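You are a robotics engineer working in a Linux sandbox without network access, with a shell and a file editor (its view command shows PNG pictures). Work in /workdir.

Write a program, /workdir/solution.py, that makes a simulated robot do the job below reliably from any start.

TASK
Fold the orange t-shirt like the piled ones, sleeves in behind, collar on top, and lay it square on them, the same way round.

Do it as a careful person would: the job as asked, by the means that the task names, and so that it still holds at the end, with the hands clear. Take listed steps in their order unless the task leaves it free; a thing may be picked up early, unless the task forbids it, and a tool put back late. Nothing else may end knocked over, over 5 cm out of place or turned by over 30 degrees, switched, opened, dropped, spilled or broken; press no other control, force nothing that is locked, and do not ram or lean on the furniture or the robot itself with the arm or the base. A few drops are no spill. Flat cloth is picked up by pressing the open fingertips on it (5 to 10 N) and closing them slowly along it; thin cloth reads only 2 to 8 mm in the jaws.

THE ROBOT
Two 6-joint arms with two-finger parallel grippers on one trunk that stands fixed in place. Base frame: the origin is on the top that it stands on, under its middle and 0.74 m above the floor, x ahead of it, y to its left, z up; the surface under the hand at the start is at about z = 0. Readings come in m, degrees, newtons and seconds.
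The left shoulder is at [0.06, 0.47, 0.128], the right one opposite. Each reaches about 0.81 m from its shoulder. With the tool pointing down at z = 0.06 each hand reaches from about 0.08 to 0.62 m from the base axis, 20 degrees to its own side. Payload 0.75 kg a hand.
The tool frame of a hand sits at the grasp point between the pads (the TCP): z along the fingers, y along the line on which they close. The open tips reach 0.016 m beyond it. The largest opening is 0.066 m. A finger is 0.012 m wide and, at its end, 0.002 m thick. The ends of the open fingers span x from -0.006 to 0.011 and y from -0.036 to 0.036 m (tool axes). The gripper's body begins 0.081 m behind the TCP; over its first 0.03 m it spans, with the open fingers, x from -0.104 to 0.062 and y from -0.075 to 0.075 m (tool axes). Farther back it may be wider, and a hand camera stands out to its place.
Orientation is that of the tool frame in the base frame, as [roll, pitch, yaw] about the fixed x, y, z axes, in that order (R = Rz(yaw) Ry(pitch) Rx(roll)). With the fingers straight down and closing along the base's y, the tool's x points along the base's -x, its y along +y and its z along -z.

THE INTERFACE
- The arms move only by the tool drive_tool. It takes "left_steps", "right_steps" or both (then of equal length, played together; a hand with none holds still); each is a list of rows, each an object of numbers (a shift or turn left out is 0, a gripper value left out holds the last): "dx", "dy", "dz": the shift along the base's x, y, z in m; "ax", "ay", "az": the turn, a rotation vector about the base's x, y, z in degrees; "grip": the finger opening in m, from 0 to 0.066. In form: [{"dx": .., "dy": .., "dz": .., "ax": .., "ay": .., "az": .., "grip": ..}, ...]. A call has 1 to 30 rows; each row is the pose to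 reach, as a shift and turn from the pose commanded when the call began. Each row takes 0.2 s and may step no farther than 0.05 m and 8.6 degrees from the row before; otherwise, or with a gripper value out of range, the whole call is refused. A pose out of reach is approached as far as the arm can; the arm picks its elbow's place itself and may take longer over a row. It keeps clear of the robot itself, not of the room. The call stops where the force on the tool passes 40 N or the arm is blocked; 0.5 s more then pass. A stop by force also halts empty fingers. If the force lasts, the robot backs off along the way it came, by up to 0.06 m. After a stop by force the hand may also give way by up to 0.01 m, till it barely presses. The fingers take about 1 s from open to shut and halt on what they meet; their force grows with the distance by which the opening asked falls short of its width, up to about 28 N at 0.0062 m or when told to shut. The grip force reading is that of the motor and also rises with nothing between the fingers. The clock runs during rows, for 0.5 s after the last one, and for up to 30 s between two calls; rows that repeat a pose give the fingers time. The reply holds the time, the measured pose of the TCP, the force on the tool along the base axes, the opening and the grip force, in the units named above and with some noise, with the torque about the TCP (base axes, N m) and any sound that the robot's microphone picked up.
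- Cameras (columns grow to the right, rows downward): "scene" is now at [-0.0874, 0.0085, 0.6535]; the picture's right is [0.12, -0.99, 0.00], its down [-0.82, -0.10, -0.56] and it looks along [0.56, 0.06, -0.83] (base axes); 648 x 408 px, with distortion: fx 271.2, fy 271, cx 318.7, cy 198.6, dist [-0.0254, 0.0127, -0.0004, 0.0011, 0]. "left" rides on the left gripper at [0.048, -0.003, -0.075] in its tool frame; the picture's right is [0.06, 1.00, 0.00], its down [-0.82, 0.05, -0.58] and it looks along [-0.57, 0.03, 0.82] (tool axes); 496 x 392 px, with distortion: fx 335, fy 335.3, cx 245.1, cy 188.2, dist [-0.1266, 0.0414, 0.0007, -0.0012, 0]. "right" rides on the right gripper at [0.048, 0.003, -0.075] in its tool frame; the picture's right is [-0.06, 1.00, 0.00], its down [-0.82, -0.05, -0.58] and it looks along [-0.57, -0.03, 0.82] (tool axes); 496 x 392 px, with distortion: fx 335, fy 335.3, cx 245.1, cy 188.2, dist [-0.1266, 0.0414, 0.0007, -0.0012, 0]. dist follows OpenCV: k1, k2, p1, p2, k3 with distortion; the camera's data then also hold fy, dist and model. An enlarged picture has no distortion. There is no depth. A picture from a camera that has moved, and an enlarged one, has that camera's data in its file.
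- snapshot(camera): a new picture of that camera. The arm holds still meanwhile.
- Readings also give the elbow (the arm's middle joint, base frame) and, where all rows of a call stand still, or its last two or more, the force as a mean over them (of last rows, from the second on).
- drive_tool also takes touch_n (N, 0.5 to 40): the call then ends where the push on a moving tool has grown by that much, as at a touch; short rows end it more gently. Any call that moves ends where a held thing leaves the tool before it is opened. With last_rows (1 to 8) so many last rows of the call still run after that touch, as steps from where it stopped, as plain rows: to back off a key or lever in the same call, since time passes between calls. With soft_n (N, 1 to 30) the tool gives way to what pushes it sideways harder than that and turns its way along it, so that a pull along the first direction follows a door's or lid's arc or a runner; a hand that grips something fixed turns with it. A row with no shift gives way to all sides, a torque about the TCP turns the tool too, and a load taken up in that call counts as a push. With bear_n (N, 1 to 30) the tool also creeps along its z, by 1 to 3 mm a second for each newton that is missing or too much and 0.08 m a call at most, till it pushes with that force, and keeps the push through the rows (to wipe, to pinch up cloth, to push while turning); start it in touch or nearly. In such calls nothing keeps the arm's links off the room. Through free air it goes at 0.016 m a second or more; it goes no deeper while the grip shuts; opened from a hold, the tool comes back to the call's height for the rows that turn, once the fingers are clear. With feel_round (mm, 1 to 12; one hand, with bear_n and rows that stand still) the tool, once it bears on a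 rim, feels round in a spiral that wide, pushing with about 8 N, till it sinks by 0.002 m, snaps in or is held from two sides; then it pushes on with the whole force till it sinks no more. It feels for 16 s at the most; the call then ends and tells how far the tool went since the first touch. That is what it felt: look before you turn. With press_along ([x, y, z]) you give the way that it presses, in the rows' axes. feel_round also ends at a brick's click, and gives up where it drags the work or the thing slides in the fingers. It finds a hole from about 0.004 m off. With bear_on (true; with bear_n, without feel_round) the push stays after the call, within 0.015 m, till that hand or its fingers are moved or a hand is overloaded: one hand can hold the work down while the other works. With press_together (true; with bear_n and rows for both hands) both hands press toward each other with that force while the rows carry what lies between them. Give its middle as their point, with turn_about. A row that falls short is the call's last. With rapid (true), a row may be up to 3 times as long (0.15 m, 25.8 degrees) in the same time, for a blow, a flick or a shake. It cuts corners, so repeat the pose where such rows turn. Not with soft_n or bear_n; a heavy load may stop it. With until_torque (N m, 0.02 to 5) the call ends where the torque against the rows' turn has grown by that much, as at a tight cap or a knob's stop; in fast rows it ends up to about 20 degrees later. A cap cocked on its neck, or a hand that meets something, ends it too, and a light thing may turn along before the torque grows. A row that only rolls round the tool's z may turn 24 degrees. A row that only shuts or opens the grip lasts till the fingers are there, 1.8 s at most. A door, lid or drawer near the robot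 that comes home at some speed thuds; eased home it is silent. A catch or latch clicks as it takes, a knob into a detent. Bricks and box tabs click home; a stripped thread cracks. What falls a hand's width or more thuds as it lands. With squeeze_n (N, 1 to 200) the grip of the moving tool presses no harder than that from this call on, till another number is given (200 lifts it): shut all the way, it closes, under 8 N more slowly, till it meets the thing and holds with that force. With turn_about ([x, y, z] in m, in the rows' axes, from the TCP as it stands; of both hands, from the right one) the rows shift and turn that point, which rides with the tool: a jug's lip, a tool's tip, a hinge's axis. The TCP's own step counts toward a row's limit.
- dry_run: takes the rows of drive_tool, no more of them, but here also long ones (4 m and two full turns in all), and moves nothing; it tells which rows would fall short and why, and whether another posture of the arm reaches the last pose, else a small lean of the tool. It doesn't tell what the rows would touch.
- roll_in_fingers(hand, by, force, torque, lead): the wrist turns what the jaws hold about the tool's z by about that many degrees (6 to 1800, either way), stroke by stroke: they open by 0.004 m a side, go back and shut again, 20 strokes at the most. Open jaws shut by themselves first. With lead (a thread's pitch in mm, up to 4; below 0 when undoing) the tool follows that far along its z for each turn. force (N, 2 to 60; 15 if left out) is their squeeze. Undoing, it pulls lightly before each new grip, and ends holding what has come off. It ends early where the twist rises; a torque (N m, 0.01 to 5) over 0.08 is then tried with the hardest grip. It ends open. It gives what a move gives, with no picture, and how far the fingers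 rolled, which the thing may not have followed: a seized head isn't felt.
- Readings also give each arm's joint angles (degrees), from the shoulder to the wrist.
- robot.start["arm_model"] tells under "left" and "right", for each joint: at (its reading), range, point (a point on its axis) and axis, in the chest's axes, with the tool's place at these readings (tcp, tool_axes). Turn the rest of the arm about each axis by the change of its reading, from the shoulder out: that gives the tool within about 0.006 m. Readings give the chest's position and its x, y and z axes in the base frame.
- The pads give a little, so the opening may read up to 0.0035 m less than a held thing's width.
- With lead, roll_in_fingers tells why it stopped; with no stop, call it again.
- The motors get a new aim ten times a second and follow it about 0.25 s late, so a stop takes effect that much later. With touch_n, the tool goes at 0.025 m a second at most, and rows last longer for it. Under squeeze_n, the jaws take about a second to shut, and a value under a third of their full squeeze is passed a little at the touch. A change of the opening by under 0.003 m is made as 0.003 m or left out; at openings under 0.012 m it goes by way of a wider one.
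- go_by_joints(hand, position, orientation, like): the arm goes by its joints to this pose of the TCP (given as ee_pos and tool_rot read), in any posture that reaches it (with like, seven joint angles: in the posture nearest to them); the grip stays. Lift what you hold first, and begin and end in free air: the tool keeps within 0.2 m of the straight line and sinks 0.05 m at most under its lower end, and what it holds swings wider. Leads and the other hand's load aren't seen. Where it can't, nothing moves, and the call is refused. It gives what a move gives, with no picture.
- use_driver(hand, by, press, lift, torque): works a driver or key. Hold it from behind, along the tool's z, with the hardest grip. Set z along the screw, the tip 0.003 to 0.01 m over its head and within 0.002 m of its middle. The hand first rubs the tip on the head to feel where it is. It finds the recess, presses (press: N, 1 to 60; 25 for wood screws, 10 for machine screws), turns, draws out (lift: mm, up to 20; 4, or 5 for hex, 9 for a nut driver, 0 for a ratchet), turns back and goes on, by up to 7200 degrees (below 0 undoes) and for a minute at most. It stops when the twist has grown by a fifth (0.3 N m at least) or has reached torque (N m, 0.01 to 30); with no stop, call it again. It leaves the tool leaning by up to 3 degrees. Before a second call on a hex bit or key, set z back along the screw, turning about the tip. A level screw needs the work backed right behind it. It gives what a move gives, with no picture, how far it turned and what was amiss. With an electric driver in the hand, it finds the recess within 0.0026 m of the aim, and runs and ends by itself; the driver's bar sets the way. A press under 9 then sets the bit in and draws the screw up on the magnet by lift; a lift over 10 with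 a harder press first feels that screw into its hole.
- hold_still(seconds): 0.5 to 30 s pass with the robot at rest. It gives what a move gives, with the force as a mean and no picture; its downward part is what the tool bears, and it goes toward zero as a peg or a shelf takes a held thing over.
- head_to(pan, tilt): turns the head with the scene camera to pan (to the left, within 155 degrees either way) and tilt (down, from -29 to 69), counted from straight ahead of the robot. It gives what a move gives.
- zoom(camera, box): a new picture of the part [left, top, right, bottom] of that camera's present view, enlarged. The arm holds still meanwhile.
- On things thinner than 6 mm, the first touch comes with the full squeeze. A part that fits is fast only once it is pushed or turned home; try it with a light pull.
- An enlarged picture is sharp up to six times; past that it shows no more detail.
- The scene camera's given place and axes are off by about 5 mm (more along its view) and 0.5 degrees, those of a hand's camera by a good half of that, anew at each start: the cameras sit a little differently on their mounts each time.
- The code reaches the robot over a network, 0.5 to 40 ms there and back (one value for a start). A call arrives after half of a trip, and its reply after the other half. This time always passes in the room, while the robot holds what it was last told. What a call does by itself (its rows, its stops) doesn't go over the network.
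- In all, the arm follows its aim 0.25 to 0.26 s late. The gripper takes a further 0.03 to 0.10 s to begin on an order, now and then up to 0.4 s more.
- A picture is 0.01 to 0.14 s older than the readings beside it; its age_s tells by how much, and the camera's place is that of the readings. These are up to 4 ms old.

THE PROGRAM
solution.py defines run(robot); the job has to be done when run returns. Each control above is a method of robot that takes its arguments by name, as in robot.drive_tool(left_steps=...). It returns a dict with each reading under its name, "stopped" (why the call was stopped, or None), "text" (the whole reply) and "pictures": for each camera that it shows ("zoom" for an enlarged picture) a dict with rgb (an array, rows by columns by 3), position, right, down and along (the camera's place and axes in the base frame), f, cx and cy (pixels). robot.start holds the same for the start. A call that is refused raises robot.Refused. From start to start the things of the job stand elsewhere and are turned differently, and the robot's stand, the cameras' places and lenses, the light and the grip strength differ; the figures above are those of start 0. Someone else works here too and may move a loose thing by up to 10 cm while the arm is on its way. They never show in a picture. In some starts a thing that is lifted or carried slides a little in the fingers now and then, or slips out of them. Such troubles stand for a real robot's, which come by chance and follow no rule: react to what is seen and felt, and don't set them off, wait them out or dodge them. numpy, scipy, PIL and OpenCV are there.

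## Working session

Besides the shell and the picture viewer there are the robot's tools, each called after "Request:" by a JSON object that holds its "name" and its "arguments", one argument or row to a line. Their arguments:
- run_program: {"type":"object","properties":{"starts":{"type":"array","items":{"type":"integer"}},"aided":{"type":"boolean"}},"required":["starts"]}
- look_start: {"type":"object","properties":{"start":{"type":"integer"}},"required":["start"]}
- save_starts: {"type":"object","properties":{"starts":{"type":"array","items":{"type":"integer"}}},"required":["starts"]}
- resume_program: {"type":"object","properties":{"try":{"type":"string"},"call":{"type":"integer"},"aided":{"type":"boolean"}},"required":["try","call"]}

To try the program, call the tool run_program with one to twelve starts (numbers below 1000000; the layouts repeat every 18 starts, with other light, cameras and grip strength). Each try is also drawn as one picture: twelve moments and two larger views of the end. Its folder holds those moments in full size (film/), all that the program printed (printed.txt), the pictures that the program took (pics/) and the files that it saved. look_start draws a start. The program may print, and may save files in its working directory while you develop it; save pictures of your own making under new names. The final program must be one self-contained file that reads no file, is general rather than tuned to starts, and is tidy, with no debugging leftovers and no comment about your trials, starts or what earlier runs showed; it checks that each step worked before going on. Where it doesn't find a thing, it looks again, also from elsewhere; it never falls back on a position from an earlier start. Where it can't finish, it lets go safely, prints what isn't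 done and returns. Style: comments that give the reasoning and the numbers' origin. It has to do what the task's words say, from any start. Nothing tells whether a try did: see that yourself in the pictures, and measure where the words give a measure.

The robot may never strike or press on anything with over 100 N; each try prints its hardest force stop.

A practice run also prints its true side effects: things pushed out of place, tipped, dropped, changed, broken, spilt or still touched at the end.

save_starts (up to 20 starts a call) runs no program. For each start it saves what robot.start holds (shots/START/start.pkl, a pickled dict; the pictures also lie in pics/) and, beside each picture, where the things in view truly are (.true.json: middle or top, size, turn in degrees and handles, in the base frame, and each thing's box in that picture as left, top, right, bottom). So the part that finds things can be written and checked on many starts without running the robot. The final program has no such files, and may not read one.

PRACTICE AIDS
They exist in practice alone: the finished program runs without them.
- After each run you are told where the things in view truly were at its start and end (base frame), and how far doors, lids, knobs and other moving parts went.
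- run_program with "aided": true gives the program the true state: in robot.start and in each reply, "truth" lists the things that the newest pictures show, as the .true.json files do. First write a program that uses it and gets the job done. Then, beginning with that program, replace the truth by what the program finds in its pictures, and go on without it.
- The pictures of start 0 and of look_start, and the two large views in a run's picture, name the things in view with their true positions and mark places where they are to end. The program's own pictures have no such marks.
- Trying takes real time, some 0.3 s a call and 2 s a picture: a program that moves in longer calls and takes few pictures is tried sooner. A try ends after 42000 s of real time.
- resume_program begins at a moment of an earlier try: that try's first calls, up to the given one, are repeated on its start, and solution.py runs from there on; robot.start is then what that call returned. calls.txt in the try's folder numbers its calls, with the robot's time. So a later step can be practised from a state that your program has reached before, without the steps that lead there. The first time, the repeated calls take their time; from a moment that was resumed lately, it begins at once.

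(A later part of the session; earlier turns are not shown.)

```bash
cd /workdir && cat dev/part1.py
```

```text
"""Fold the loose t-shirt like the piled ones and lay it square on them.

The shirt is hung by one long side and laid out on its front, both sides are folded in over its back and the hem is folded up. The
packet is then lifted by its folded end and laid over onto the pile, which brings the collar on top. Only one hand reaches the pile
where it stands, so it is pushed to where both do, and pushed back afterwards.

Lengths are in metres and angles in degrees, in the base frame unless a Frame is named. "Near" and "far" are as seen from the robot.
"""
import re

import cv2
import numpy as np
from scipy import ndimage, optimize
from scipy.spatial.transform import Rotation, Slerp

HANDS = ('left', 'right')
UP = np.array([0.0, 0.0, 1.0])
PRESS_DOWN = [0, 0, -1]

# The arm, from its description and its model: TCP to fingertips, TCP to wrist, the length of a link, and the farthest that the wrist
# may be from the shoulder with the elbow still a little bent.
TIP, WRIST, LINK, REACH = 0.016, 0.2, 0.303, 0.575
# The corner of a fingertip on the camera's side, in tool axes.
CORNER = np.array([0.0075, 0.0, TIP])
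# Cloth is pinched up with 5 to 10 N on the fingertips. The thinnest reads about 2 mm in the jaws, so far less means that they are empty.
PINCH_FORCE, EMPTY = 7, 0.0008

# The share of a picture's bright tones under which the black robot stays, and the one that table and cloth keep even in deep shade.
DARK, SHADE = 0.42, 0.2

# The shape of this kind of shirt. LOOSE: its outline as it is left lying, in three panels with its back up; the origin is its right
# shoulder. PILED: the outline of a folded one about its middle, x toward the collar. HEAD: how far its upper edge lies below the
# collar's tips, by distance from the centre line.
LOOSE = np.array([(0.122, -0.158), (0.151, -0.142), (0.125, 0.334), (0.111, 0.421), (0.103, 0.580), (0.080, 0.584),
                  (-0.033, 0.490), (-0.019, 0.445), (-0.146, 0.432), (-0.140, -0.073), (0.055, -0.096), (0.095, -0.151)])
PILED = np.array([(0.163, 0.084), (0.146, 0.102), (0.142, 0.13), (0.132, 0.137), (-0.182, 0.134), (-0.182, -0.138), (0.135, -0.141),
                  (0.145, -0.133), (0.149, -0.08), (0.165, -0.063), (0.152, -0.03), (0.148, 0.01), (0.151, 0.05)])
HEAD = np.array([(0.04, 0.022), (0.077, 0.0), (0.093, 0.017), (0.14, 0.036)])
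SHIRT_WIDTH, SHIRT_LENGTH, COLLAR_HALF = 0.497, 0.69, 0.077
# The pile: half its width, the x of its folded end and of its collar's tips, and its height without and with the new shirt.
PILE_SIDE, PILE_FOOT, PILE_TIPS, PILE_TOP, PILE_FULL = 0.143, -0.182, 0.165, 0.039, 0.06
# The widths to fold to: the pile's at the shoulders, and less at the hem, which has to stay hidden under them.
TOP_WIDTH, HEM_WIDTH = 0.282, 0.264
# How far from the shoulder the near sleeve is held, and how far from the folded end the packet is.
SLEEVE_GRIP, FOOT_GRIP = 0.095, 0.036


class Failed(Exception):
    """The job cannot go on."""


class Again(Failed):
    """The step went wrong in a way that letting go and looking again may cure."""


def unit(angle):
    return np.array([np.cos(np.radians(angle)), np.sin(np.radians(angle))])


def azimuth(v):
    return float(np.degrees(np.arctan2(v[1], v[0])))


def wrap(angle):
    return (angle + 180.0) % 360.0 - 180.0


def at(xy, z):
    return np.array([xy[0], xy[1], z])


def known(values):
    return [v for v in values if v is not None]


class Frame:
    """A place and a turn on the table."""

    def __init__(self, origin, angle):
        self.origin, self.angle = np.array(origin[:2], float), float(angle)
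        self.x, self.y = unit(angle), unit(angle + 90)

    def world(self, p):
        return self.origin + np.asarray(p, float) @ np.array([self.x, self.y])

    def local(self, p):
        return (np.asarray(p, float)[..., :2] - self.origin) @ np.array([self.x, self.y]).T

    def toward(self, other, part):
        return Frame(self.origin + part * (other.origin - self.origin), self.angle + part * wrap(other.angle - self.angle))

    def near(self, other, distance, angle):
        return np.linalg.norm(other.origin - self.origin) < distance and abs(wrap(other.angle - self.angle)) < angle


# ---------------------------------------------------------------- seeing

def project(cam, points):
    """Pixels of points in the base frame; far outside the picture for those that the lens cannot see."""
    d = points - cam['position']
    depth = d @ cam['along']
    depth = np.where(depth > 0.01, depth, np.nan)
    x, y = d @ cam['right'] / depth, d @ cam['down'] / depth
    r2 = x * x + y * y
    if 'dist' in cam:
        k1, k2, p1, p2, k3 = cam['dist']
        s = np.where(r2 < 3.0, 1 + k1 * r2 + k2 * r2 ** 2 + k3 * r2 ** 3, np.nan)
        x, y = x * s + 2 * p1 * x * y + p2 * (r2 + 2 * x * x), y * s + p1 * (r2 + 2 * y * y) + 2 * p2 * x * y
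    uv = np.stack([cam['f'] * x + cam['cx'], cam.get('fy', cam['f']) * y + cam['cy']], -1)
    return np.nan_to_num(uv, nan=-100.0).astype(np.float32)


def mount_error(cam, position, rot, opening):
    """Where a hand's camera truly sits, from its given place and in tool axes, told by where it sees its own black fingertips."""
    grey = cv2.GaussianBlur(cam['rgb'].astype(np.float32), (0, 0), 0.8).max(-1)
    dark = grey < DARK * np.percentile(grey, 90)
    corners = position + rot.apply([CORNER + (0, side * (opening / 2 + 0.001), 0) for side in (-1, 1)])
    seen = []
    for (u, v), inward in zip(project(cam, corners).astype(int) - 35, (1, -1)):
        rows, columns = np.nonzero(dark[v:v + 70, u:u + 70])
        if not len(rows):
            return np.zeros(3)
        k = np.argmax(inward * columns - rows)
        seen.append((u + columns[k], v + rows[k]))
    mm = optimize.least_squares(lambda d: (project(cam, corners - d / 1000) - seen).ravel(), np.ones(3), diff_step=0.05).x
    # The mounts differ by a few millimetres; much more means that something else dark was taken for a finger.
    return rot.inv().apply(mm / 1000) if np.linalg.norm(mm) < 10 else np.zeros(3)


class Plan:
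    """A picture redrawn as a map of the level plane at height z, each cell being cloth, bare or unseen."""

    def __init__(self, cam, z, low=(-0.05, -1.0), high=(0.8, 0.9), step=0.002):
        self.z, self.low, self.step, self.eye = z, np.array(low, float), step, np.array(cam['position'][:2])
        x, y = np.meshgrid(np.arange(low[0], high[0], step), np.arange(low[1], high[1], step), indexing='ij')
        self.xy = np.stack([x, y], -1)
        uv = project(cam, np.stack([x, y, np.full_like(x, z)], -1))
        smooth = cv2.GaussianBlur(cam['rgb'].astype(np.float32), (0, 0), 0.8)
        rgb = cv2.remap(smooth, uv[..., 0], uv[..., 1], cv2.INTER_LINEAR)
        # The robot is black, so dark cells count as unseen. The weights of the logarithms sum to zero, which cancels the light's
        # strength, and they put the grey table and the yellow wall on the same side, away from orange.
        self.light = rgb.max(-1) / np.percentile(smooth.max(-1), 90)
        self.orange = np.log(rgb + 8) @ [1.0, -1.5, 0.5] > 0.12
        self.seen = self.light > DARK
        self.cloth = self.seen & self.orange

    def index(self, p):
        i = np.rint((np.asarray(p) - self.low) / self.step).astype(int)
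        return tuple(np.clip(i[..., k], 0, self.seen.shape[k] - 1) for k in (0, 1))

    def blobs(self):
        """Masks of the patches of cloth that cover a fifth of a folded shirt or more."""
        labels, count = ndimage.label(ndimage.binary_opening(self.cloth, iterations=1))
        areas = np.bincount(labels.ravel()) * self.step ** 2
        return [ndimage.binary_fill_holes(labels == k) for k in range(1, count + 1) if areas[k] > 0.02]

    def rim(self, mask, facing=None):
        """Points of the outline that no arm hides; with facing, only those that face the camera or only those that do not."""
        hidden = ndimage.binary_dilation(ndimage.binary_opening(~self.seen & ~mask, iterations=3), iterations=4)
        rim = mask & ~ndimage.binary_erosion(mask) & ~hidden
        if facing is not None:
            inward = np.stack(np.gradient(ndimage.gaussian_filter(mask.astype(float), 4)), -1)
            rim &= ((inward * (self.xy - self.eye)).sum(-1) > 0) == facing
        return self.xy[rim]

    def edge(self, p, out, inside=0.04, outside=0.05, mask=None, dark=DARK):
        """How far from p, along out, the cloth ends; None unless bare table is seen just beyond it or beyond its shadow."""
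        seen = self.light > dark
        mask = seen & self.orange if mask is None else mask
        t = np.arange(outside, -inside, -0.001)
        found = []
        for side in (-0.004, 0.0, 0.004):
            i = self.index(p + side * np.array([-out[1], out[0]]) + t[:, None] * out)
            on, bare = mask[i], seen[i] & ~mask[i]
            starts = [k for k in range(4, len(t) - 5) if on[k:k + 5].all() and not on[k - 1]]
            if starts and bare[max(0, starts[0] - 18):starts[0]].sum() >= 3:
                found.append(t[starts[0]])
        return float(np.median(found)) if len(found) >= 2 else None

    def trace(self, stations, point, out, inside, outside):
        """Rows of a station and the edge's distance from point(station), for those stations at which the edge shows."""
        found = [(s, self.edge(np.asarray(point(s)), out, inside, outside)) for s in stations]
        return np.array([f for f in found if f[1] is not None]).reshape(-1, 2)


def outline_distance(polygon, points):
    a, b = polygon, np.roll(polygon, -1, 0)
    d = points[:, None] - a
    t = np.clip((d * (b - a)).sum(-1) / ((b - a) ** 2).sum(-1), 0, 1)
    return np.linalg.norm(d - t[..., None] * (b - a), axis=-1).min(1)


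def fit_outline(polygon, rim, angles, centre, weight=1.0):
    """The Frame that lays the polygon on the rim's points, and the share of them that then lie on it."""
    if len(rim) < 50:
        return None, 0.0
    some = slice(None, None, max(1, len(rim) // 300))
    rim, weight = rim[some], np.broadcast_to(weight, len(rim))[some]
    # The angle is fitted in hundreds of degrees, to be of a size with the metres.
    distance = lambda q: outline_distance(polygon, Frame(q, q[2] * 100).local(rim))
    middle = (polygon.max(0) + polygon.min(0)) / 2
    fits = [optimize.least_squares(lambda q: weight * distance(q), [*(centre - Frame((0, 0), angle).world(middle)), angle / 100],
                                   loss='soft_l1', f_scale=0.004, max_nfev=40) for angle in angles]
    # A fit that has turned far from all the angles tried has matched the wrong sides.
    best = min(fits, key=lambda fit: (np.abs(np.array(angles) - 100 * fit.x[2]).min() > 20, fit.cost)).x
    return Frame(best, wrap(best[2] * 100)), float(np.average(distance(best) < 0.012, weights=weight))


def fit_line(t, value):
    """A straight line through most of the values, leaving out the worst."""
    keep = np.ones(len(t), bool)
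    for _ in range(4):
        line = np.polyfit(t[keep], value[keep], 1)
        error = np.abs(np.polyval(line, t) - value)
        keep = error <= max(0.004, np.percentile(error, 70))
    return line


def find_collar(across, head):
    """The point between the collar's tips, from the shirt's upper edge at stations 4 mm apart.

    The tips are the pair of peaks, a collar's width apart, that stands highest and has the deepest dip between.
    """
    gap = round(2 * COLLAR_HALF / 0.004)
    peak = ndimage.maximum_filter1d(head, 5)
    score = [peak[k] + peak[k + gap] - np.median(head[k + 8:k + gap - 8]) for k in range(len(across) - gap)]
    k = int(np.argmax(ndimage.uniform_filter1d(np.array(score), 5, mode='nearest')))
    return np.array([across[k] + across[k + gap], peak[k] + peak[k + gap]]) / 2


def collar_line(plan, frame, guess, stations, reach):
    """The x in frame of the collar's tips, from the shirt's upper edge at those stations; None if too little of it shows."""
    found = plan.trace(stations, lambda u: frame.world((guess - np.interp(abs(u), *HEAD.T), u)), frame.x, reach, reach)
    return guess + np.median(found[:, 1]) if len(found) >= 3 else None


def width_line(plan, frame, low, high, stations):
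    """The width of the cloth as a straight line over y in frame, from its edges near x = low and high; None if too few show."""
    sides = []
    for x, sign in ((low, -1), (high, 1)):
        found = plan.trace(stations, lambda y: frame.world((x, y)), sign * frame.x, 0.06, 0.09)
        if len(found) < len(stations) / 2:
            return None
        sides.append(fit_line(found[:, 0], x + sign * found[:, 1]))
    return sides[1] - sides[0]


def near_shoulder(plan):
    """While the near flap is held: how far its fold lies from the collar's tip (None if unseen), and whether the shoulder lies flat.

    The hands lay the shirt out with its near tip at about (0.2, 0.375), so the upper edge is sought around there.
    """
    head = plan.trace(np.arange(0.1, 0.28, 0.003), lambda x: (x, 0.33), unit(90), 0.09, 0.09) + (0, 0.33)
    if len(head) < 15:
        return None, False
    tip = head[np.argmax(ndimage.uniform_filter1d(head[:, 1], 3))]
    fold = plan.trace(np.arange(0.05, 0.201, 0.01), lambda below: tip - (0.07, below), unit(180), 0.06, 0.09) + (0, 0.07)
    if len(fold) < 10:
        return None, False
    # A twist shows as a kink in the fold, and a pleat as a tip that falls 0.03 or more short.
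    kink = np.max(np.interp(fold[:, 0], *fold[[0, -1]].T) - fold[:, 1])
    return float(np.median(fold[:6, 1])), kink < 0.011 and tip[1] > 0.345


class Shape:
    """The shirt lying flat, at any stage of folding. Its frame's y points to the collar; low and high are the lines of its sides."""

    def __init__(self, plan, mask, collar_about, straight):
        self.plan, self.mask, self.straight = plan, mask, straight
        self.points = plan.xy[mask]
        box = cv2.minAreaRect((self.points * 1000).astype(np.float32))
        # Even fully folded it is 280 mm wide.
        if min(box[1]) < 220:
            raise Failed('the shirt is bunched up')
        self.frame = Frame(self.points.mean(0), collar_about - 90 + ((box[2] - collar_about + 45) % 90 - 45))
        for _ in range(2):
            self.measure()
            self.frame = Frame(self.frame.origin, self.frame.angle - np.degrees(np.arctan((self.low[0] + self.high[0]) / 2)))
        self.measure()

    def profile(self, axis):
        """Stations 4 mm apart along one axis, with the cloth's least and greatest reach along the other."""
        q = self.frame.local(self.points)
        cell = np.rint(q[:, axis] / 0.004).astype(int)
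        cells = np.unique(cell)
        return cells * 0.004, ndimage.minimum(q[:, 1 - axis], cell, cells), ndimage.maximum(q[:, 1 - axis], cell, cells)

    def measure(self):
        y, low, high = self.profile(1)
        body = (y > y[0] + 0.04) & (y < y[-1] - 0.08)
        # While the far sleeve is still spread, that side is straight only up to the armpit.
        part = body & (y < y[0] + self.straight)
        self.low, self.high = fit_line(y[body], low[body]), fit_line(y[part], high[part])
        x, foot, head = self.profile(0)
        self.foot = float(np.median(foot))
        self.area = len(self.points) * self.plan.step ** 2
        self.collar = find_collar(x, head)
        self.length = self.collar[1] - self.foot

    def side(self, sign, y):
        return float(np.polyval(self.high if sign > 0 else self.low, y))

    def width(self, y):
        return self.side(1, y) - self.side(-1, y)

    def outward(self, sign):
        slope = (self.high if sign > 0 else self.low)[0]
        return sign * unit(self.frame.angle - np.degrees(np.arctan(slope)))

    def edge_point(self, sign, y):
        p = self.frame.world((self.side(sign, y), y))
        out = self.outward(sign)
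        return p + (self.plan.edge(p, out, mask=self.mask) or 0.0) * out

    def corner(self, sign):
        """The y at which the foot end meets one side."""
        p = self.edge_point(sign, self.foot + 0.03) - 0.024 * self.outward(sign)
        return self.frame.local(p - (self.plan.edge(p, -self.frame.y, 0.04, 0.1, self.mask) or 0.03) * self.frame.y)[1]

    def on_foot(self, sign, margin):
        """The point of the foot end that lies margin inside one side."""
        y = self.corner(sign)
        return self.frame.world((self.side(sign, y + 0.04) - sign * margin, y))
```

```bash
cd /workdir && cat dev/part2.py
```

```text
# ---------------------------------------------------------------- moving

def pointing(yaw):
    """Fingers straight down, the gripper's long side toward yaw and its camera on the other."""
    return Rotation.from_euler('z', yaw, degrees=True) * Rotation.from_euler('y', 180, degrees=True)


def leaned(rot, tilt, toward):
    """rot, tilted so that the fingertips lead in the direction toward."""
    return Rotation.from_rotvec(np.radians(tilt) * at(unit(toward - 90), 0)) * rot


def tcp(tip, rot):
    return tip - rot.apply(TIP * UP), rot


# All the ways in which the tool may be swung off a wished orientation without rolling it, and where its z then points.
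SWINGS = np.stack(np.meshgrid(np.arange(-132, 133, 3), np.arange(-99, 100, 3), [0]), -1).reshape(-1, 3)
SWUNG = Rotation.from_rotvec(SWINGS, degrees=True).apply(UP)


class Arms:
    """Both arms, driven through poses given as (TCP position, Rotation)."""

    def __init__(self, robot):
        self.robot, self.last = robot, robot.start
        chest = np.array(robot.start['chest position'])
        self.shoulder = {h: chest + robot.start['arm_model'][h]['point'][1] for h in HANDS}

    def pos(self, hand):
        return np.array(self.last[hand + '_ee_pos'], float)

    def rot(self, hand):
        return Rotation.from_euler('xyz', self.last[hand + '_tool_rot'], degrees=True)

    def width(self, hand):
        return self.last[hand + '_width']

    def push(self, hand):
        return self.last[hand + '_wrist_force'][2]

    def tip(self, hand):
        return self.pos(hand) + self.rot(hand).apply(TIP * UP)

    def strain(self, hand, tip, along):
        """By how many mm and degrees a pose exceeds the arm's reach and the wrist's bend (116 is near its stop, 0 is singular)."""
        wrist = tip - (WRIST + TIP) * along - self.shoulder[hand]
        far, flat = np.linalg.norm(wrist, axis=-1), np.linalg.norm(wrist[..., :2], axis=-1)
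        slope = np.arctan2(wrist[..., 2], flat) - np.arccos(np.minimum(1.0, far / (2 * LINK)))
        cosine = np.cos(slope) * (wrist * along)[..., :2].sum(-1) / flat + np.sin(slope) * along[..., 2]
        bend = np.degrees(np.arccos(np.clip(cosine, -1, 1)))
        return np.maximum(0.0, far - REACH) * 1000 + np.maximum(0.0, bend - 116) + np.maximum(0.0, 22 - bend)

    def pose(self, hand, tip, wish, stiff=(1, 3)):
        """The reachable pose with the fingertips at tip that is nearest to wish; stiff prices swings about the tool's x and y."""
        cost = 5 * self.strain(hand, tip, SWUNG @ wish.as_matrix().T) + np.linalg.norm(SWINGS[:, :2] * stiff, axis=1)
        return tcp(tip, wish * Rotation.from_rotvec(SWINGS[np.argmin(cost)], degrees=True))

    def touching(self, hand, xy, wish):
        """An orientation for xy on the table, swung only about the line of the fingertips, so that both still touch."""
        rot = self.pose(hand, at(xy, 0.04), wish, (1000, 1))[1]
        along = rot.apply(UP)
        if self.strain(hand, at(xy, 0.04), along) > 15 or along[2] > -0.55:
            raise Failed('the shirt is out of reach')
        return rot

    def shifted(self, hands, shift):
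        return {h: self.pose(h, self.tip(h) + shift, self.rot(h), (1, 1)) for h in hands}

    def drive(self, rows, **options):
        try:
            self.last = self.robot.drive_tool(**{h + '_steps': r for h, r in rows.items()}, **options)
        except self.robot.Refused as refusal:
            self.last = dict(self.robot.hold_still(seconds=0.5), stopped=str(refusal))
        return self.last['stopped']

    def still(self, hands, rows, **options):
        return self.drive({h: rows for h in hands}, **options)

    def rows(self, path, speed):
        """Rows from the measured pose through the path's stops, each with the number of stops that are done after it.

        The robot adds them to the commanded pose, which takes out the sag that the soft joints have just now.
        """
        start = now = {h: (self.pos(h), self.rot(h)) for h in path[0]}
        for k, stop in enumerate(path):
            # A row lasts 0.2 s and may turn 8.6 degrees.
            count = max(max(np.linalg.norm(stop[h][0] - now[h][0]) / (0.2 * speed),
                            np.degrees((stop[h][1] * now[h][1].inv()).magnitude()) / 8.0) for h in now)
            turn = {h: Slerp([0, 1], Rotation.concatenate([now[h][1], stop[h][1]])) for h in now}
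            for f in np.linspace(0, 1, max(1, int(np.ceil(count))) + 1)[1:]:
                values = {h: (*(now[h][0] + f * (stop[h][0] - now[h][0]) - start[h][0]),
                              *(turn[h](f) * start[h][1].inv()).as_rotvec(degrees=True)) for h in now}
                yield k + int(f), {h: dict(zip(('dx', 'dy', 'dz', 'ax', 'ay', 'az'), map(float, v))) for h, v in values.items()}
            now = stop

    def follow(self, path, speed=0.2, grip=None, **options):
        """Go through the path's stops (a pose for each moving hand); returns why the robot stopped, or None."""
        fingers = {} if grip is None else {'grip': grip}
        fell_short = False
        while path:
            done, rows = zip(*list(self.rows(path, speed))[:30])
            if self.drive({h: [{**row[h], **fingers} for row in rows] for h in path[0]}, **options):
                return self.last['stopped']
            # A row out of reach ends the call. Its stop is tried once more from there, and then left out.
            short = re.search(r'out of reach[^\n]*?row (\d+)', self.last['text'])
            reached = done[min(int(short[1]), len(done)) - 1] if short else done[-1]
            path = path[max(reached, 1 if short and fell_short else 0):]
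            fell_short = bool(short)
        return None


# ---------------------------------------------------------------- steering the pile

def arc(pose, length, bend):
    """Where a pile at (x, y, angle) ends when it is pushed sideways by length (to its left if above 0), bending by radians a metre.

    Its side stays flush with the two fingertips, so it runs like a cart and has to be steered like one.
    """
    turn = bend * length
    chord, mean = length * np.sinc(turn / 2 / np.pi), np.radians(pose[2]) + turn / 2
    return pose[0] - chord * np.sin(mean), pose[1] + chord * np.cos(mean), pose[2] + np.degrees(turn)


def crowding(pose, plate):
    """By how much a pile comes nearer than 0.135 to the middle of the right arm's plate (radius 0.115) or strays from its lane.

    The lane keeps it off the table's far edge, the camera's post and the packet, and within the right hand's reach.
    """
    c, s = np.cos(np.radians(pose[2])), np.sin(np.radians(pose[2]))
    dx, dy = plate[0] - pose[0], plate[1] - pose[1]
    gap = np.hypot(np.maximum(np.abs(dx * c + dy * s) + PILE_FOOT - 0.004, 0), np.maximum(np.abs(dy * c - dx * s) - PILE_SIDE, 0))
    return np.maximum.reduce([0.135 - gap, pose[0] - 0.51, 0.34 - pose[0], pose[1] + 0.135, -0.72 - pose[1], 0 * gap])


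def plan_push(pile, miss, plate):
    """The first of at most two arcs (length, bend) that bring miss(x, y, angle) well under 1."""
    length, bend = (g.ravel() for g in np.meshgrid(np.r_[-0.3:-0.02:0.015, 0.03:0.301:0.015, 0.0], np.linspace(-2.4, 2.4, 25)))
    start = (*pile.origin, pile.angle)
    middle = [v[:, None] for v in arc(start, length, bend)]
    # Few, short and straight pushes are the surest. Crowding is dear, beyond what the pile has where it stands.
    price = 0.5 * (length != 0) + np.abs(length) * (0.3 + 0.1 * bend ** 2) + length ** 2
    crowded = lambda pose: np.maximum.reduce([crowding(arc(pose, f * length, bend), plate) for f in (0.25, 0.5, 0.75, 1)])
    dear = lambda pose: price + 300 * np.maximum(crowded(pose) - crowding(start, plate), 0)
    cost = dear(start) + (dear(middle) + 2 * np.maximum(miss(*arc(middle, length, bend)), 0.4)).min(1)
    k = np.argmin(np.where(length == 0, np.inf, cost))
    return float(length[k]), float(bend[k])


def around(goal, distance, angle):
    """A measure of the pile's pose that is under 1 near goal."""
    return lambda x, y, turn: np.maximum(np.hypot(x - goal.origin[0], y - goal.origin[1]) / distance, np.abs(turn - goal.angle) / angle)


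def in_reach_of_both(x, y, turn):
    """Under 1 where the left hand reaches over the pile's collar and the right one, at its foot, is clear of the camera's post.

    The bounds on x are straight-line fits to those two conditions, for the arm's reach and the gripper's size.
    """
    least, most = 0.347 + 0.0018 * turn, 0.39 + 0.004 * turn + 0.65 * (y + 0.15)
    return np.maximum.reduce([1 + (least - x) / 0.025, 1 + (x - most) / 0.025, np.abs(y + 0.162) / 0.03, np.abs(turn - 11) / 13])
```

```bash
cd /workdir && sed -n 1,350p dev/part3.py
```

```text
# ---------------------------------------------------------------- the job

class Grip:
    """A place on the cloth's edge to be taken between one finger on the cloth and one on the table.

    out points off the cloth there; near a corner, end points to the other edge, which is sought from inset inside the first and
    kept margin away; with exact, that is checked again once the fingers rest. The inner finger lands deep inside. tilt raises it by
    the cloth's thickness, so that the outer one scrapes the table and gets under the edge.
    """

    def __init__(self, point, out, wish, end=None, margin=0.018, deep=0.026, tilt=2.5, inset=0.04, exact=False, dark=DARK):
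        self.point, self.out, self.wish, self.end = np.array(point), out, wish, end
        self.margin, self.deep, self.tilt, self.inset, self.exact, self.dark = margin, deep, tilt, inset, exact, dark


class Job:
    def __init__(self, robot):
        self.robot, self.arms = robot, Arms(robot)
        self.pile = self.top_shirt = self.home = None
        self.pile_top = PILE_TOP
        # The map and mask of the thing last measured, and each camera's last picture.
        self.sight, self.view = None, {}
        self.mount = {h: mount_error(robot.start['pictures'][h], self.arms.pos(h), self.arms.rot(h), self.arms.width(h)) for h in HANDS}
        # By how much the pile ends turned beyond the pushing hand's reading, for pushes to its left and right; learnt as it goes.
        self.veer = {1: 2.0, -1: 0.0}

    # ------------------------------------------------------------ looking

    def scene(self):
        self.view['scene'] = self.robot.snapshot(camera='scene')['pictures']['scene']
        return self.view['scene']

    def close_up(self, hand, point, z=0.006):
        cam = self.robot.snapshot(camera=hand)['pictures'][hand]
        self.view[hand] = dict(cam, position=cam['position'] + self.arms.rot(hand).apply(self.mount[hand]))
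        return Plan(self.view[hand], z, point - 0.14, point + 0.14, 0.001)

    def find_pile(self):
        """Measure the pile. The outline that faces the camera is the lowest shirt's rounded edge; the rest is the edge of its top."""
        # At first it is told from the loose shirt by being the patch of cloth far to the right.
        near = np.array([0.4, -0.6]) if self.pile is None else self.pile.origin
        angles = np.arange(-30, 31, 15) if self.pile is None else self.pile.angle + np.array([-15, 0, 15])
        for pan in (0.6 * azimuth(near), azimuth(near), 0.3 * azimuth(near)):
            self.robot.head_to(pan=pan, tilt=46)
            cam = self.scene()
            plans = Plan(cam, 0.012), Plan(cam, self.pile_top)
            masks = [min(plan.blobs(), key=lambda b: np.linalg.norm(plan.xy[b].mean(0) - near), default=None) for plan in plans]
            if masks[0] is None or masks[1] is None:
                continue
            low, top = plans[0].rim(masks[0], True), plans[1].rim(masks[1], False)
            centre = plans[1].xy[masks[1]].mean(0)
            fit, share = fit_outline(PILED, np.r_[low, top], angles, centre, np.r_[np.ones(len(low)), np.full(len(top), 0.25)])
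            if share > 0.45:
                self.pile, self.sight = fit, (plans[0], masks[0])
                self.top_shirt = fit_outline(PILED, top, [fit.angle], centre)[0] or fit
                return self.pile
        raise Failed('the pile cannot be made out')

    def sightings(self, z):
        """From one head position after another, the map and the mask of the largest patch of cloth that is not the pile."""
        for pan in (0, 20, -15):
            self.robot.head_to(pan=pan, tilt=50)
            plan = Plan(self.scene(), z)
            blobs = [b for b in plan.blobs() if np.linalg.norm(plan.xy[b].mean(0) - self.pile.origin) > 0.2]
            if blobs:
                self.sight = plan, max(blobs, key=np.sum)
                yield self.sight

    def loose_shirt(self):
        for plan, mask in self.sightings(0.006):
            frame, share = fit_outline(LOOSE, plan.rim(mask), range(-60, 61, 30), plan.xy[mask].mean(0))
            if share > 0.7:
                return frame
        raise Failed('the loose shirt cannot be made out')

    def shape(self, collar_about, z=0.006, straight=1.0):
        for plan, mask in self.sightings(z):
            return Shape(plan, mask, collar_about, straight)
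        raise Failed('the shirt is not to be seen')

    def half_folded(self):
        """The shirt with its far side still spread. That side is straight for 0.33 from the hem."""
        return self.shape(90, straight=0.33)

    def packet(self, collar_about):
        shape = self.shape(collar_about, 0.012)
        if not 0.3 < shape.length < 0.42:
            raise Failed('the shirt is not folded to the size of the pile')
        return shape

    def on_pile(self, pile):
        """The y of the laid shirt's left and right side and the place of its collar, in the pile's frame; None for what is hidden."""
        cam = self.view['scene']
        corners = project(cam, np.array([at(pile.world((x, y)), PILE_FULL) for x in (-0.23, 0.23) for y in (-0.22, 0.22)]))
        box = np.clip([corners.min(0), corners.max(0)], 0, cam['rgb'].shape[1::-1])
        cam = self.robot.zoom(camera='scene', box=[int(v) for v in box.ravel()])['pictures']['zoom']
        plan = Plan(cam, PILE_FULL, pile.origin - 0.3, pile.origin + 0.3, 0.001)
        sides = []
        for sign in (1, -1):
            found = plan.trace(np.arange(0.02, 0.101, 0.01), lambda x: pile.world((x, sign * PILE_SIDE)), sign * pile.y, 0.06, 0.09)
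            sides.append(sign * (PILE_SIDE + np.median(found[:, 1])) if len(found) >= 4 else None)
        across = np.arange(-0.15, 0.151, 0.004)
        head = 0.15 + np.array([plan.edge(pile.world((0.15, y)), pile.x, 0.06, 0.06) for y in across], float)
        collar = find_collar(across, np.nan_to_num(head, nan=0.09))[::-1] if np.isfinite(head).mean() > 0.6 else None
        return *sides, collar

    def unmoved(self):
        """Just before a touch: has cloth appeared beside the thing last measured, where the table was bare?"""
        before, mask = self.sight
        distance = ndimage.distance_transform_edt(~mask) * before.step
        bare = before.seen & (ndimage.distance_transform_edt(~before.cloth) * before.step > 0.008) & (distance < 0.1)
        new = ndimage.binary_opening(Plan(self.scene(), before.z).cloth & bare, iterations=1)
        # That area is a shift of 0.012 of the shortest side, less the 0.008 left for noise.
        if new.sum() * before.step ** 2 > 0.0012:
            raise Again('something was moved while the arm was on its way')

    # ------------------------------------------------------------ handling

    def park(self, hands=HANDS):
        """Hands up and over their own shoulders, out of the scene camera's view of the table."""
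        arms = self.arms
        rise = {h: arms.pose(h, at(arms.tip(h), max(arms.tip(h)[2], 0.12)), arms.rot(h), (1, 1)) for h in hands}
        # From close to the robot the straight way would graze the arm's own foot.
        short = 0.21 - min(rise[h][0][0] for h in hands)
        out = {h: arms.pose(h, at(arms.tip(h) + (short, 0, 0), max(arms.tip(h)[2], 0.12)), rise[h][1], (1, 1)) for h in hands}
        away = {h: (np.array([0.24, 0.56 if h == 'left' else -0.56, 0.3]), pointing(0)) for h in hands}
        arms.follow([rise, out, away] if short > 0.01 else [rise, away], speed=0.24)

    def bear(self, hands, force, rows=5):
        """Creep down until the fingers press with about that force."""
        arms = self.arms
        for _ in range(3):
            arms.still(hands, [{}] * rows, bear_n=force, press_along=PRESS_DOWN)
            if all(0.5 * force < arms.push(h) < force + 6 for h in hands):
                return
            rows = 3

    def slide(self, now, goal, spots, top=0.012, spread=0.0):
        """Press on the cloth at spots (in now) and slide it over the smooth table to goal, drawing the hands apart by spread."""
        arms = self.arms
        poses = lambda z: {h: arms.pose(h, at(now.world(spots[h]), z), pointing(now.angle), (1, 1)) for h in spots}
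        arms.follow([poses(top + 0.045)], speed=0.24, grip=0.012)
        self.unmoved()
        arms.follow([poses(top - 0.002)])
        self.bear(spots, 3, 6)
        held = {h: now.local(arms.tip(h)) for h in spots}
        apart = {h: spread / 2 * unit(azimuth(held[h] - np.mean(list(held.values()), 0))) for h in spots}
        path = []
        for f in (0.25, 0.5, 0.75, 1):
            frame = now.toward(goal, f)
            places = {h: at(frame.world(held[h] + min(1, 2 * f) * apart[h]), arms.tip(h)[2]) for h in spots}
            path.append({h: arms.pose(h, places[h], pointing(frame.angle), (1, 1)) for h in spots})
        arms.follow(path, speed=0.15, bear_n=3, press_along=PRESS_DOWN)
        self.park()

    @staticmethod
    def viewing(xy, z, rot):
        """Where the fingertips stand, at height z, for the hand's camera to have xy between them in its picture."""
        eye, ray = rot.apply([0.048, 0, -0.075 - TIP]), rot.apply([-0.45, 0, 0.89])
        ahead = (eye - ray * (z + eye[2]) / ray[2])[:2]
        return at(xy - ahead * min(1.0, 0.05 / max(np.linalg.norm(ahead), 1e-6)), z)

    def aim(self, grips, opening, check):
        """Find each grip's edge with the hand's own camera, from two heights; returns the places and turns for the fingertips.

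        The hand truly points some degrees off its reading. That makes the edge seem to shift between the two pictures, taken 0.1 apart
        along the fingers, and so the shift tells the tilt to take out.
        """
        arms = self.arms
        centre = lambda g: g.point + (opening / 2 - g.deep) * g.out
        # The edge is sought 0.03 or more from a corner, which may be rounded; a corner farther off has to be in the picture too.
        probe = lambda g: g.point - (0.0 if g.end is None else max(0.0, 0.03 - g.margin) * g.end)
        middle = lambda g: centre(g) + (0.0 if g.end is None else 0.6 * max(0.0, g.margin - 0.03) * g.end)
        rot = {h: arms.touching(h, centre(g), leaned(g.wish, g.tilt, azimuth(-g.out))) for h, g in grips.items()}
        view = lambda h: self.viewing(middle(grips[h]), 0.04, rot[h])
        arms.follow([{h: arms.pose(h, view(h) - 0.1 * rot[h].apply(UP), rot[h], (1, 1)) for h in grips}], speed=0.24, grip=0.066)
        if check:
            self.unmoved()
        far = {}
        for h, g in grips.items():
            plan = self.close_up(h, g.point)
            if g.end is not None:
                along = plan.edge(g.point - g.inset * g.out, g.end, 0.08 - g.margin, 0.06 + g.margin, dark=g.dark)
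                if along is not None and abs(along - g.margin) > 0.012:
                    g.point = g.point + (along - g.margin) * g.end
            far[h] = plan.edge(probe(g), g.out, 0.065, 0.06)
            g.point = g.point + (far[h] or 0.0) * g.out
        arms.follow([{h: arms.pose(h, view(h), rot[h], (1, 1)) for h in grips}], speed=0.24)
        poses = {}
        for h, g in grips.items():
            plan = self.close_up(h, g.point)
            near = plan.edge(probe(g), g.out, 0.035, 0.04)
            if near is None and far[h] is None:
                raise Again('the edge of the cloth is not where it was seen')
            slope = 0.0 if None in (near, far[h]) else float(np.clip(-near / 0.1, -0.12, 0.12))
            g.point = g.point + (near or 0.0) * g.out
            if g.end is not None:
                along = plan.edge(g.point - (g.deep - 0.008) * g.out, g.end, 0.04 - g.margin, 0.04 + g.margin, dark=g.dark)
                if along is not None:
                    g.point = g.point + (along - g.margin) * g.end
            # The same tilt shifts the fingers once more over the 0.036 that they still have to go down.
            poses[h] = (centre(g) - 0.036 * slope * g.out, leaned(rot[h], np.degrees(slope), azimuth(g.out)))
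        return poses

    def off_corner(self, hand, grip, opening):
        """The shift that fingers resting beside a corner still lack.

        A leaning hand's camera looks so flatly at the table that each millimetre by which the hand's height is misread moves the
        corner by two. The touch tells that height, so the last picture is read again with it.
        """
        finger = self.arms.pos(hand) + self.arms.rot(hand).apply(CORNER)
        plan = Plan(self.view[hand], finger[2] + 0.003, finger[:2] - 0.14, finger[:2] + 0.14, 0.001)
        along = plan.edge(finger[:2] - 0.012 * grip.out, grip.end, 0.04, 0.07)
        shift = (0.0 if along is None else along - grip.margin) * grip.end
        across = plan.edge(finger[:2] + shift - 0.005 * grip.end, grip.out, 0.02, 0.03)
        return shift + (0.0 if across is None else across + opening / 2 - grip.deep) * grip.out

    def touch_down(self, grips, poses, opening):
        arms = self.arms
        down = lambda z: [{h: tcp(at(xy, z + opening / 2 * np.radians(grips[h].tilt)), rot) for h, (xy, rot) in poses.items()}]
        arms.follow(down(0.03), speed=0.1, grip=opening)
        arms.follow(down(0.003), speed=0.1)
        self.bear(grips, PINCH_FORCE, 4)
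        for h in (h for h in grips if grips[h].exact):
            for _ in range(2):
                shift = self.off_corner(h, grips[h], opening)
                if np.linalg.norm(shift) < 0.005:
                    break
                tip, rot = arms.tip(h) + at(shift, 0), poses[h][1]
                arms.follow([arms.shifted([h], 0.05 * UP)], speed=0.15)
                arms.follow([{h: tcp(tip + 0.02 * UP, rot)}], speed=0.1)
                arms.follow([{h: tcp(tip, rot)}], speed=0.1)
                self.bear([h], PINCH_FORCE, 4)

    def grasp(self, grips, check=True):
        arms = self.arms
        # After a miss: first a deeper bite, then less tilt, then more.
        for deeper, steeper in ((0, 0), (0.006, 0), (0, -3), (0.004, 6)):
            for g in grips.values():
                g.deep, g.tilt = g.deep + deeper, g.tilt + steeper
            # The outer finger lands 0.014 clear of the edge.
            opening = max(g.deep for g in grips.values()) + 0.014
            self.touch_down(grips, self.aim(grips, opening, check), opening)
            before, check = {h: arms.tip(h) for h in grips}, False
            if arms.still(grips, [{'grip': 0.0}], bear_n=PINCH_FORCE, press_along=PRESS_DOWN):
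                arms.still(grips, [{'grip': 0.0}])
            grips = {h: g for h, g in grips.items() if arms.width(h) < EMPTY}
            if not grips:
                return
            for h, g in grips.items():
                # A hand that was drawn off the cloth as it shut stood on its outer finger alone.
                if (arms.tip(h) - before[h])[:2] @ g.out > 0.15 * opening:
                    g.tilt -= 5
            arms.follow([arms.shifted(grips, 0.05 * UP)])
        raise Again('the fingers do not get hold of the cloth')

    def carry(self, path, speed=0.2):
        arms = self.arms
        # A stop with the cloth still in the fingers is passing: the last stop is made for once more.
        for stops in (path, path[-1:]):
            stopped = arms.follow(stops, speed=speed)
            if any(arms.width(h) < EMPTY for h in path[0]):
                raise Again('the cloth slipped out of the fingers')
            if not stopped:
                return
        raise Again(stopped)

    def release(self, sweep=None):
        """Let go. With sweep, the half-open fingers first leave toward the cloth's edge, which strokes the bite out flat."""
        arms = self.arms
        arms.still(HANDS, [{'grip': 0.035 if sweep is None else 0.02}])
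        if sweep is None:
            back = {h: arms.tip(h) - arms.rot(h).apply(0.05 * UP) + 0.02 * UP for h in HANDS}
            arms.follow([{h: arms.pose(h, back[h], arms.rot(h), (1, 1)) for h in HANDS}], grip=0.035)
        else:
            arms.follow([arms.shifted(HANDS, sweep)], speed=0.1)
            arms.follow([arms.shifted(HANDS, 0.06 * UP)], grip=0.035)
        self.park()

    def let_go(self):
        """Set down whatever is held and take the hands away."""
        arms = self.arms
        lower = {h: arms.pose(h, at(arms.tip(h), min(arms.tip(h)[2], 0.1)), arms.rot(h), (1, 1))
                 for h in HANDS if EMPTY < arms.width(h) < 0.011}
        if lower:
            arms.follow([lower], speed=0.15)
        self.release()

    # ------------------------------------------------------------ moving the pile

    def shove(self, length, bend):
        """Push the pile along one arc with the open fingers flat against its side; returns where it should be then."""
        arms, way = self.arms, np.sign(length)
        start = (*self.pile.origin, self.pile.angle)
        pile = lambda travel: Frame(arc(start, travel, bend)[:2], arc(start, travel, bend)[2])
        stretch = lambda hand, xy: np.linalg.norm(xy - arms.shoulder[hand][:2])
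        # The soft arm trails its aim by the 0.006.
        beside = lambda travel, lever, gap: pile(travel).world((lever, -way * (PILE_SIDE - 0.006 + gap)))
        # Friction under the pile asks for a lever of about its mean radius squared for each unit of bend. The push is steady as long
        # as that point lies between the fingertips, which leaves 0.02 to spare where the reach is short.
        lever = 0.018 * bend - 0.005
        if stretch('right', beside(0, lever, 0.04)) > 0.56:
            lever -= 0.015
        # A hand that leans out to reach would hang its body on the pile, so there the left one pushes first, fingertips leading.
        hand = 'left' if way < 0 and stretch('right', beside(0, lever, 0.04)) > 0.58 else 'right'
        travel = length
        while hand == 'left' and stretch(hand, beside(travel, lever, 0)) > 0.68 and abs(travel) > 0.04:
            travel -= way * 0.01

        def pose(travel, gap, z):
            yaw = pile(travel).angle + way * 90 - self.veer[way]
            return {hand: arms.pose(hand, at(beside(travel, lever, gap), z), leaned(pointing(yaw), 10, yaw), (3, 1))}

        arms.follow([pose(0, 0.04, 0.14)], speed=0.24, grip=0.066)
        self.unmoved()
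        for gap in (0.04, 0.07, 0.1):
            arms.follow([pose(0, gap, 0.1), pose(0, gap, 0.006)], speed=0.2, grip=0.066)
            self.bear([hand], 4)
            # On the table the fingertips read under 0.012; higher, they stand on something.
            if arms.tip(hand)[2] < 0.014:
                break
            arms.follow([arms.shifted([hand], 0.08 * UP)])
        else:
            raise Again('there is no room beside the pile')
        z = arms.tip(hand)[2]
        if hand == 'right':
            arms.follow([pose(f * travel, 0, z) for f in np.linspace(0, 1, 6)], speed=0.1, bear_n=4, press_along=PRESS_DOWN)
        else:
            # Fingers that lean this far would dig into the table, so they hover. The soft joints swallow 0.02 of the first lift.
            arms.follow([arms.shifted([hand], 0.028 * UP)], speed=0.1)
            for part in np.linspace(0, travel, 2 + int(abs(travel) / 0.04)):
                arms.follow([pose(part, 0, z + 0.007)], speed=0.1)
        self.pile = pile(travel)
        arms.follow([arms.shifted([hand], at(-gap * way * self.pile.y, up)) for gap, up in ((0.025, 0.012), (0.035, 0.13))])
        self.park([hand])
        return self.pile

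    def move_pile(self, miss, at_worst=1.0):
        """Push the pile until miss is under 1; after six pushes, under at_worst will do."""
        pile = self.find_pile()
        for pushes in range(10):
            if miss(*pile.origin, pile.angle) < (1.0 if pushes < 6 else at_worst):
                return
            length, bend = plan_push(pile, miss, self.arms.shoulder['right'])
            expected = self.shove(length, bend)
            self.home = self.home or pile
            pile = self.find_pile()
            if abs(length) > 0.1:
                self.veer[np.sign(length)] += 0.6 * np.clip(wrap(pile.angle - expected.angle), -5, 5)
        raise Failed('the pile does not go where it is pushed')
```

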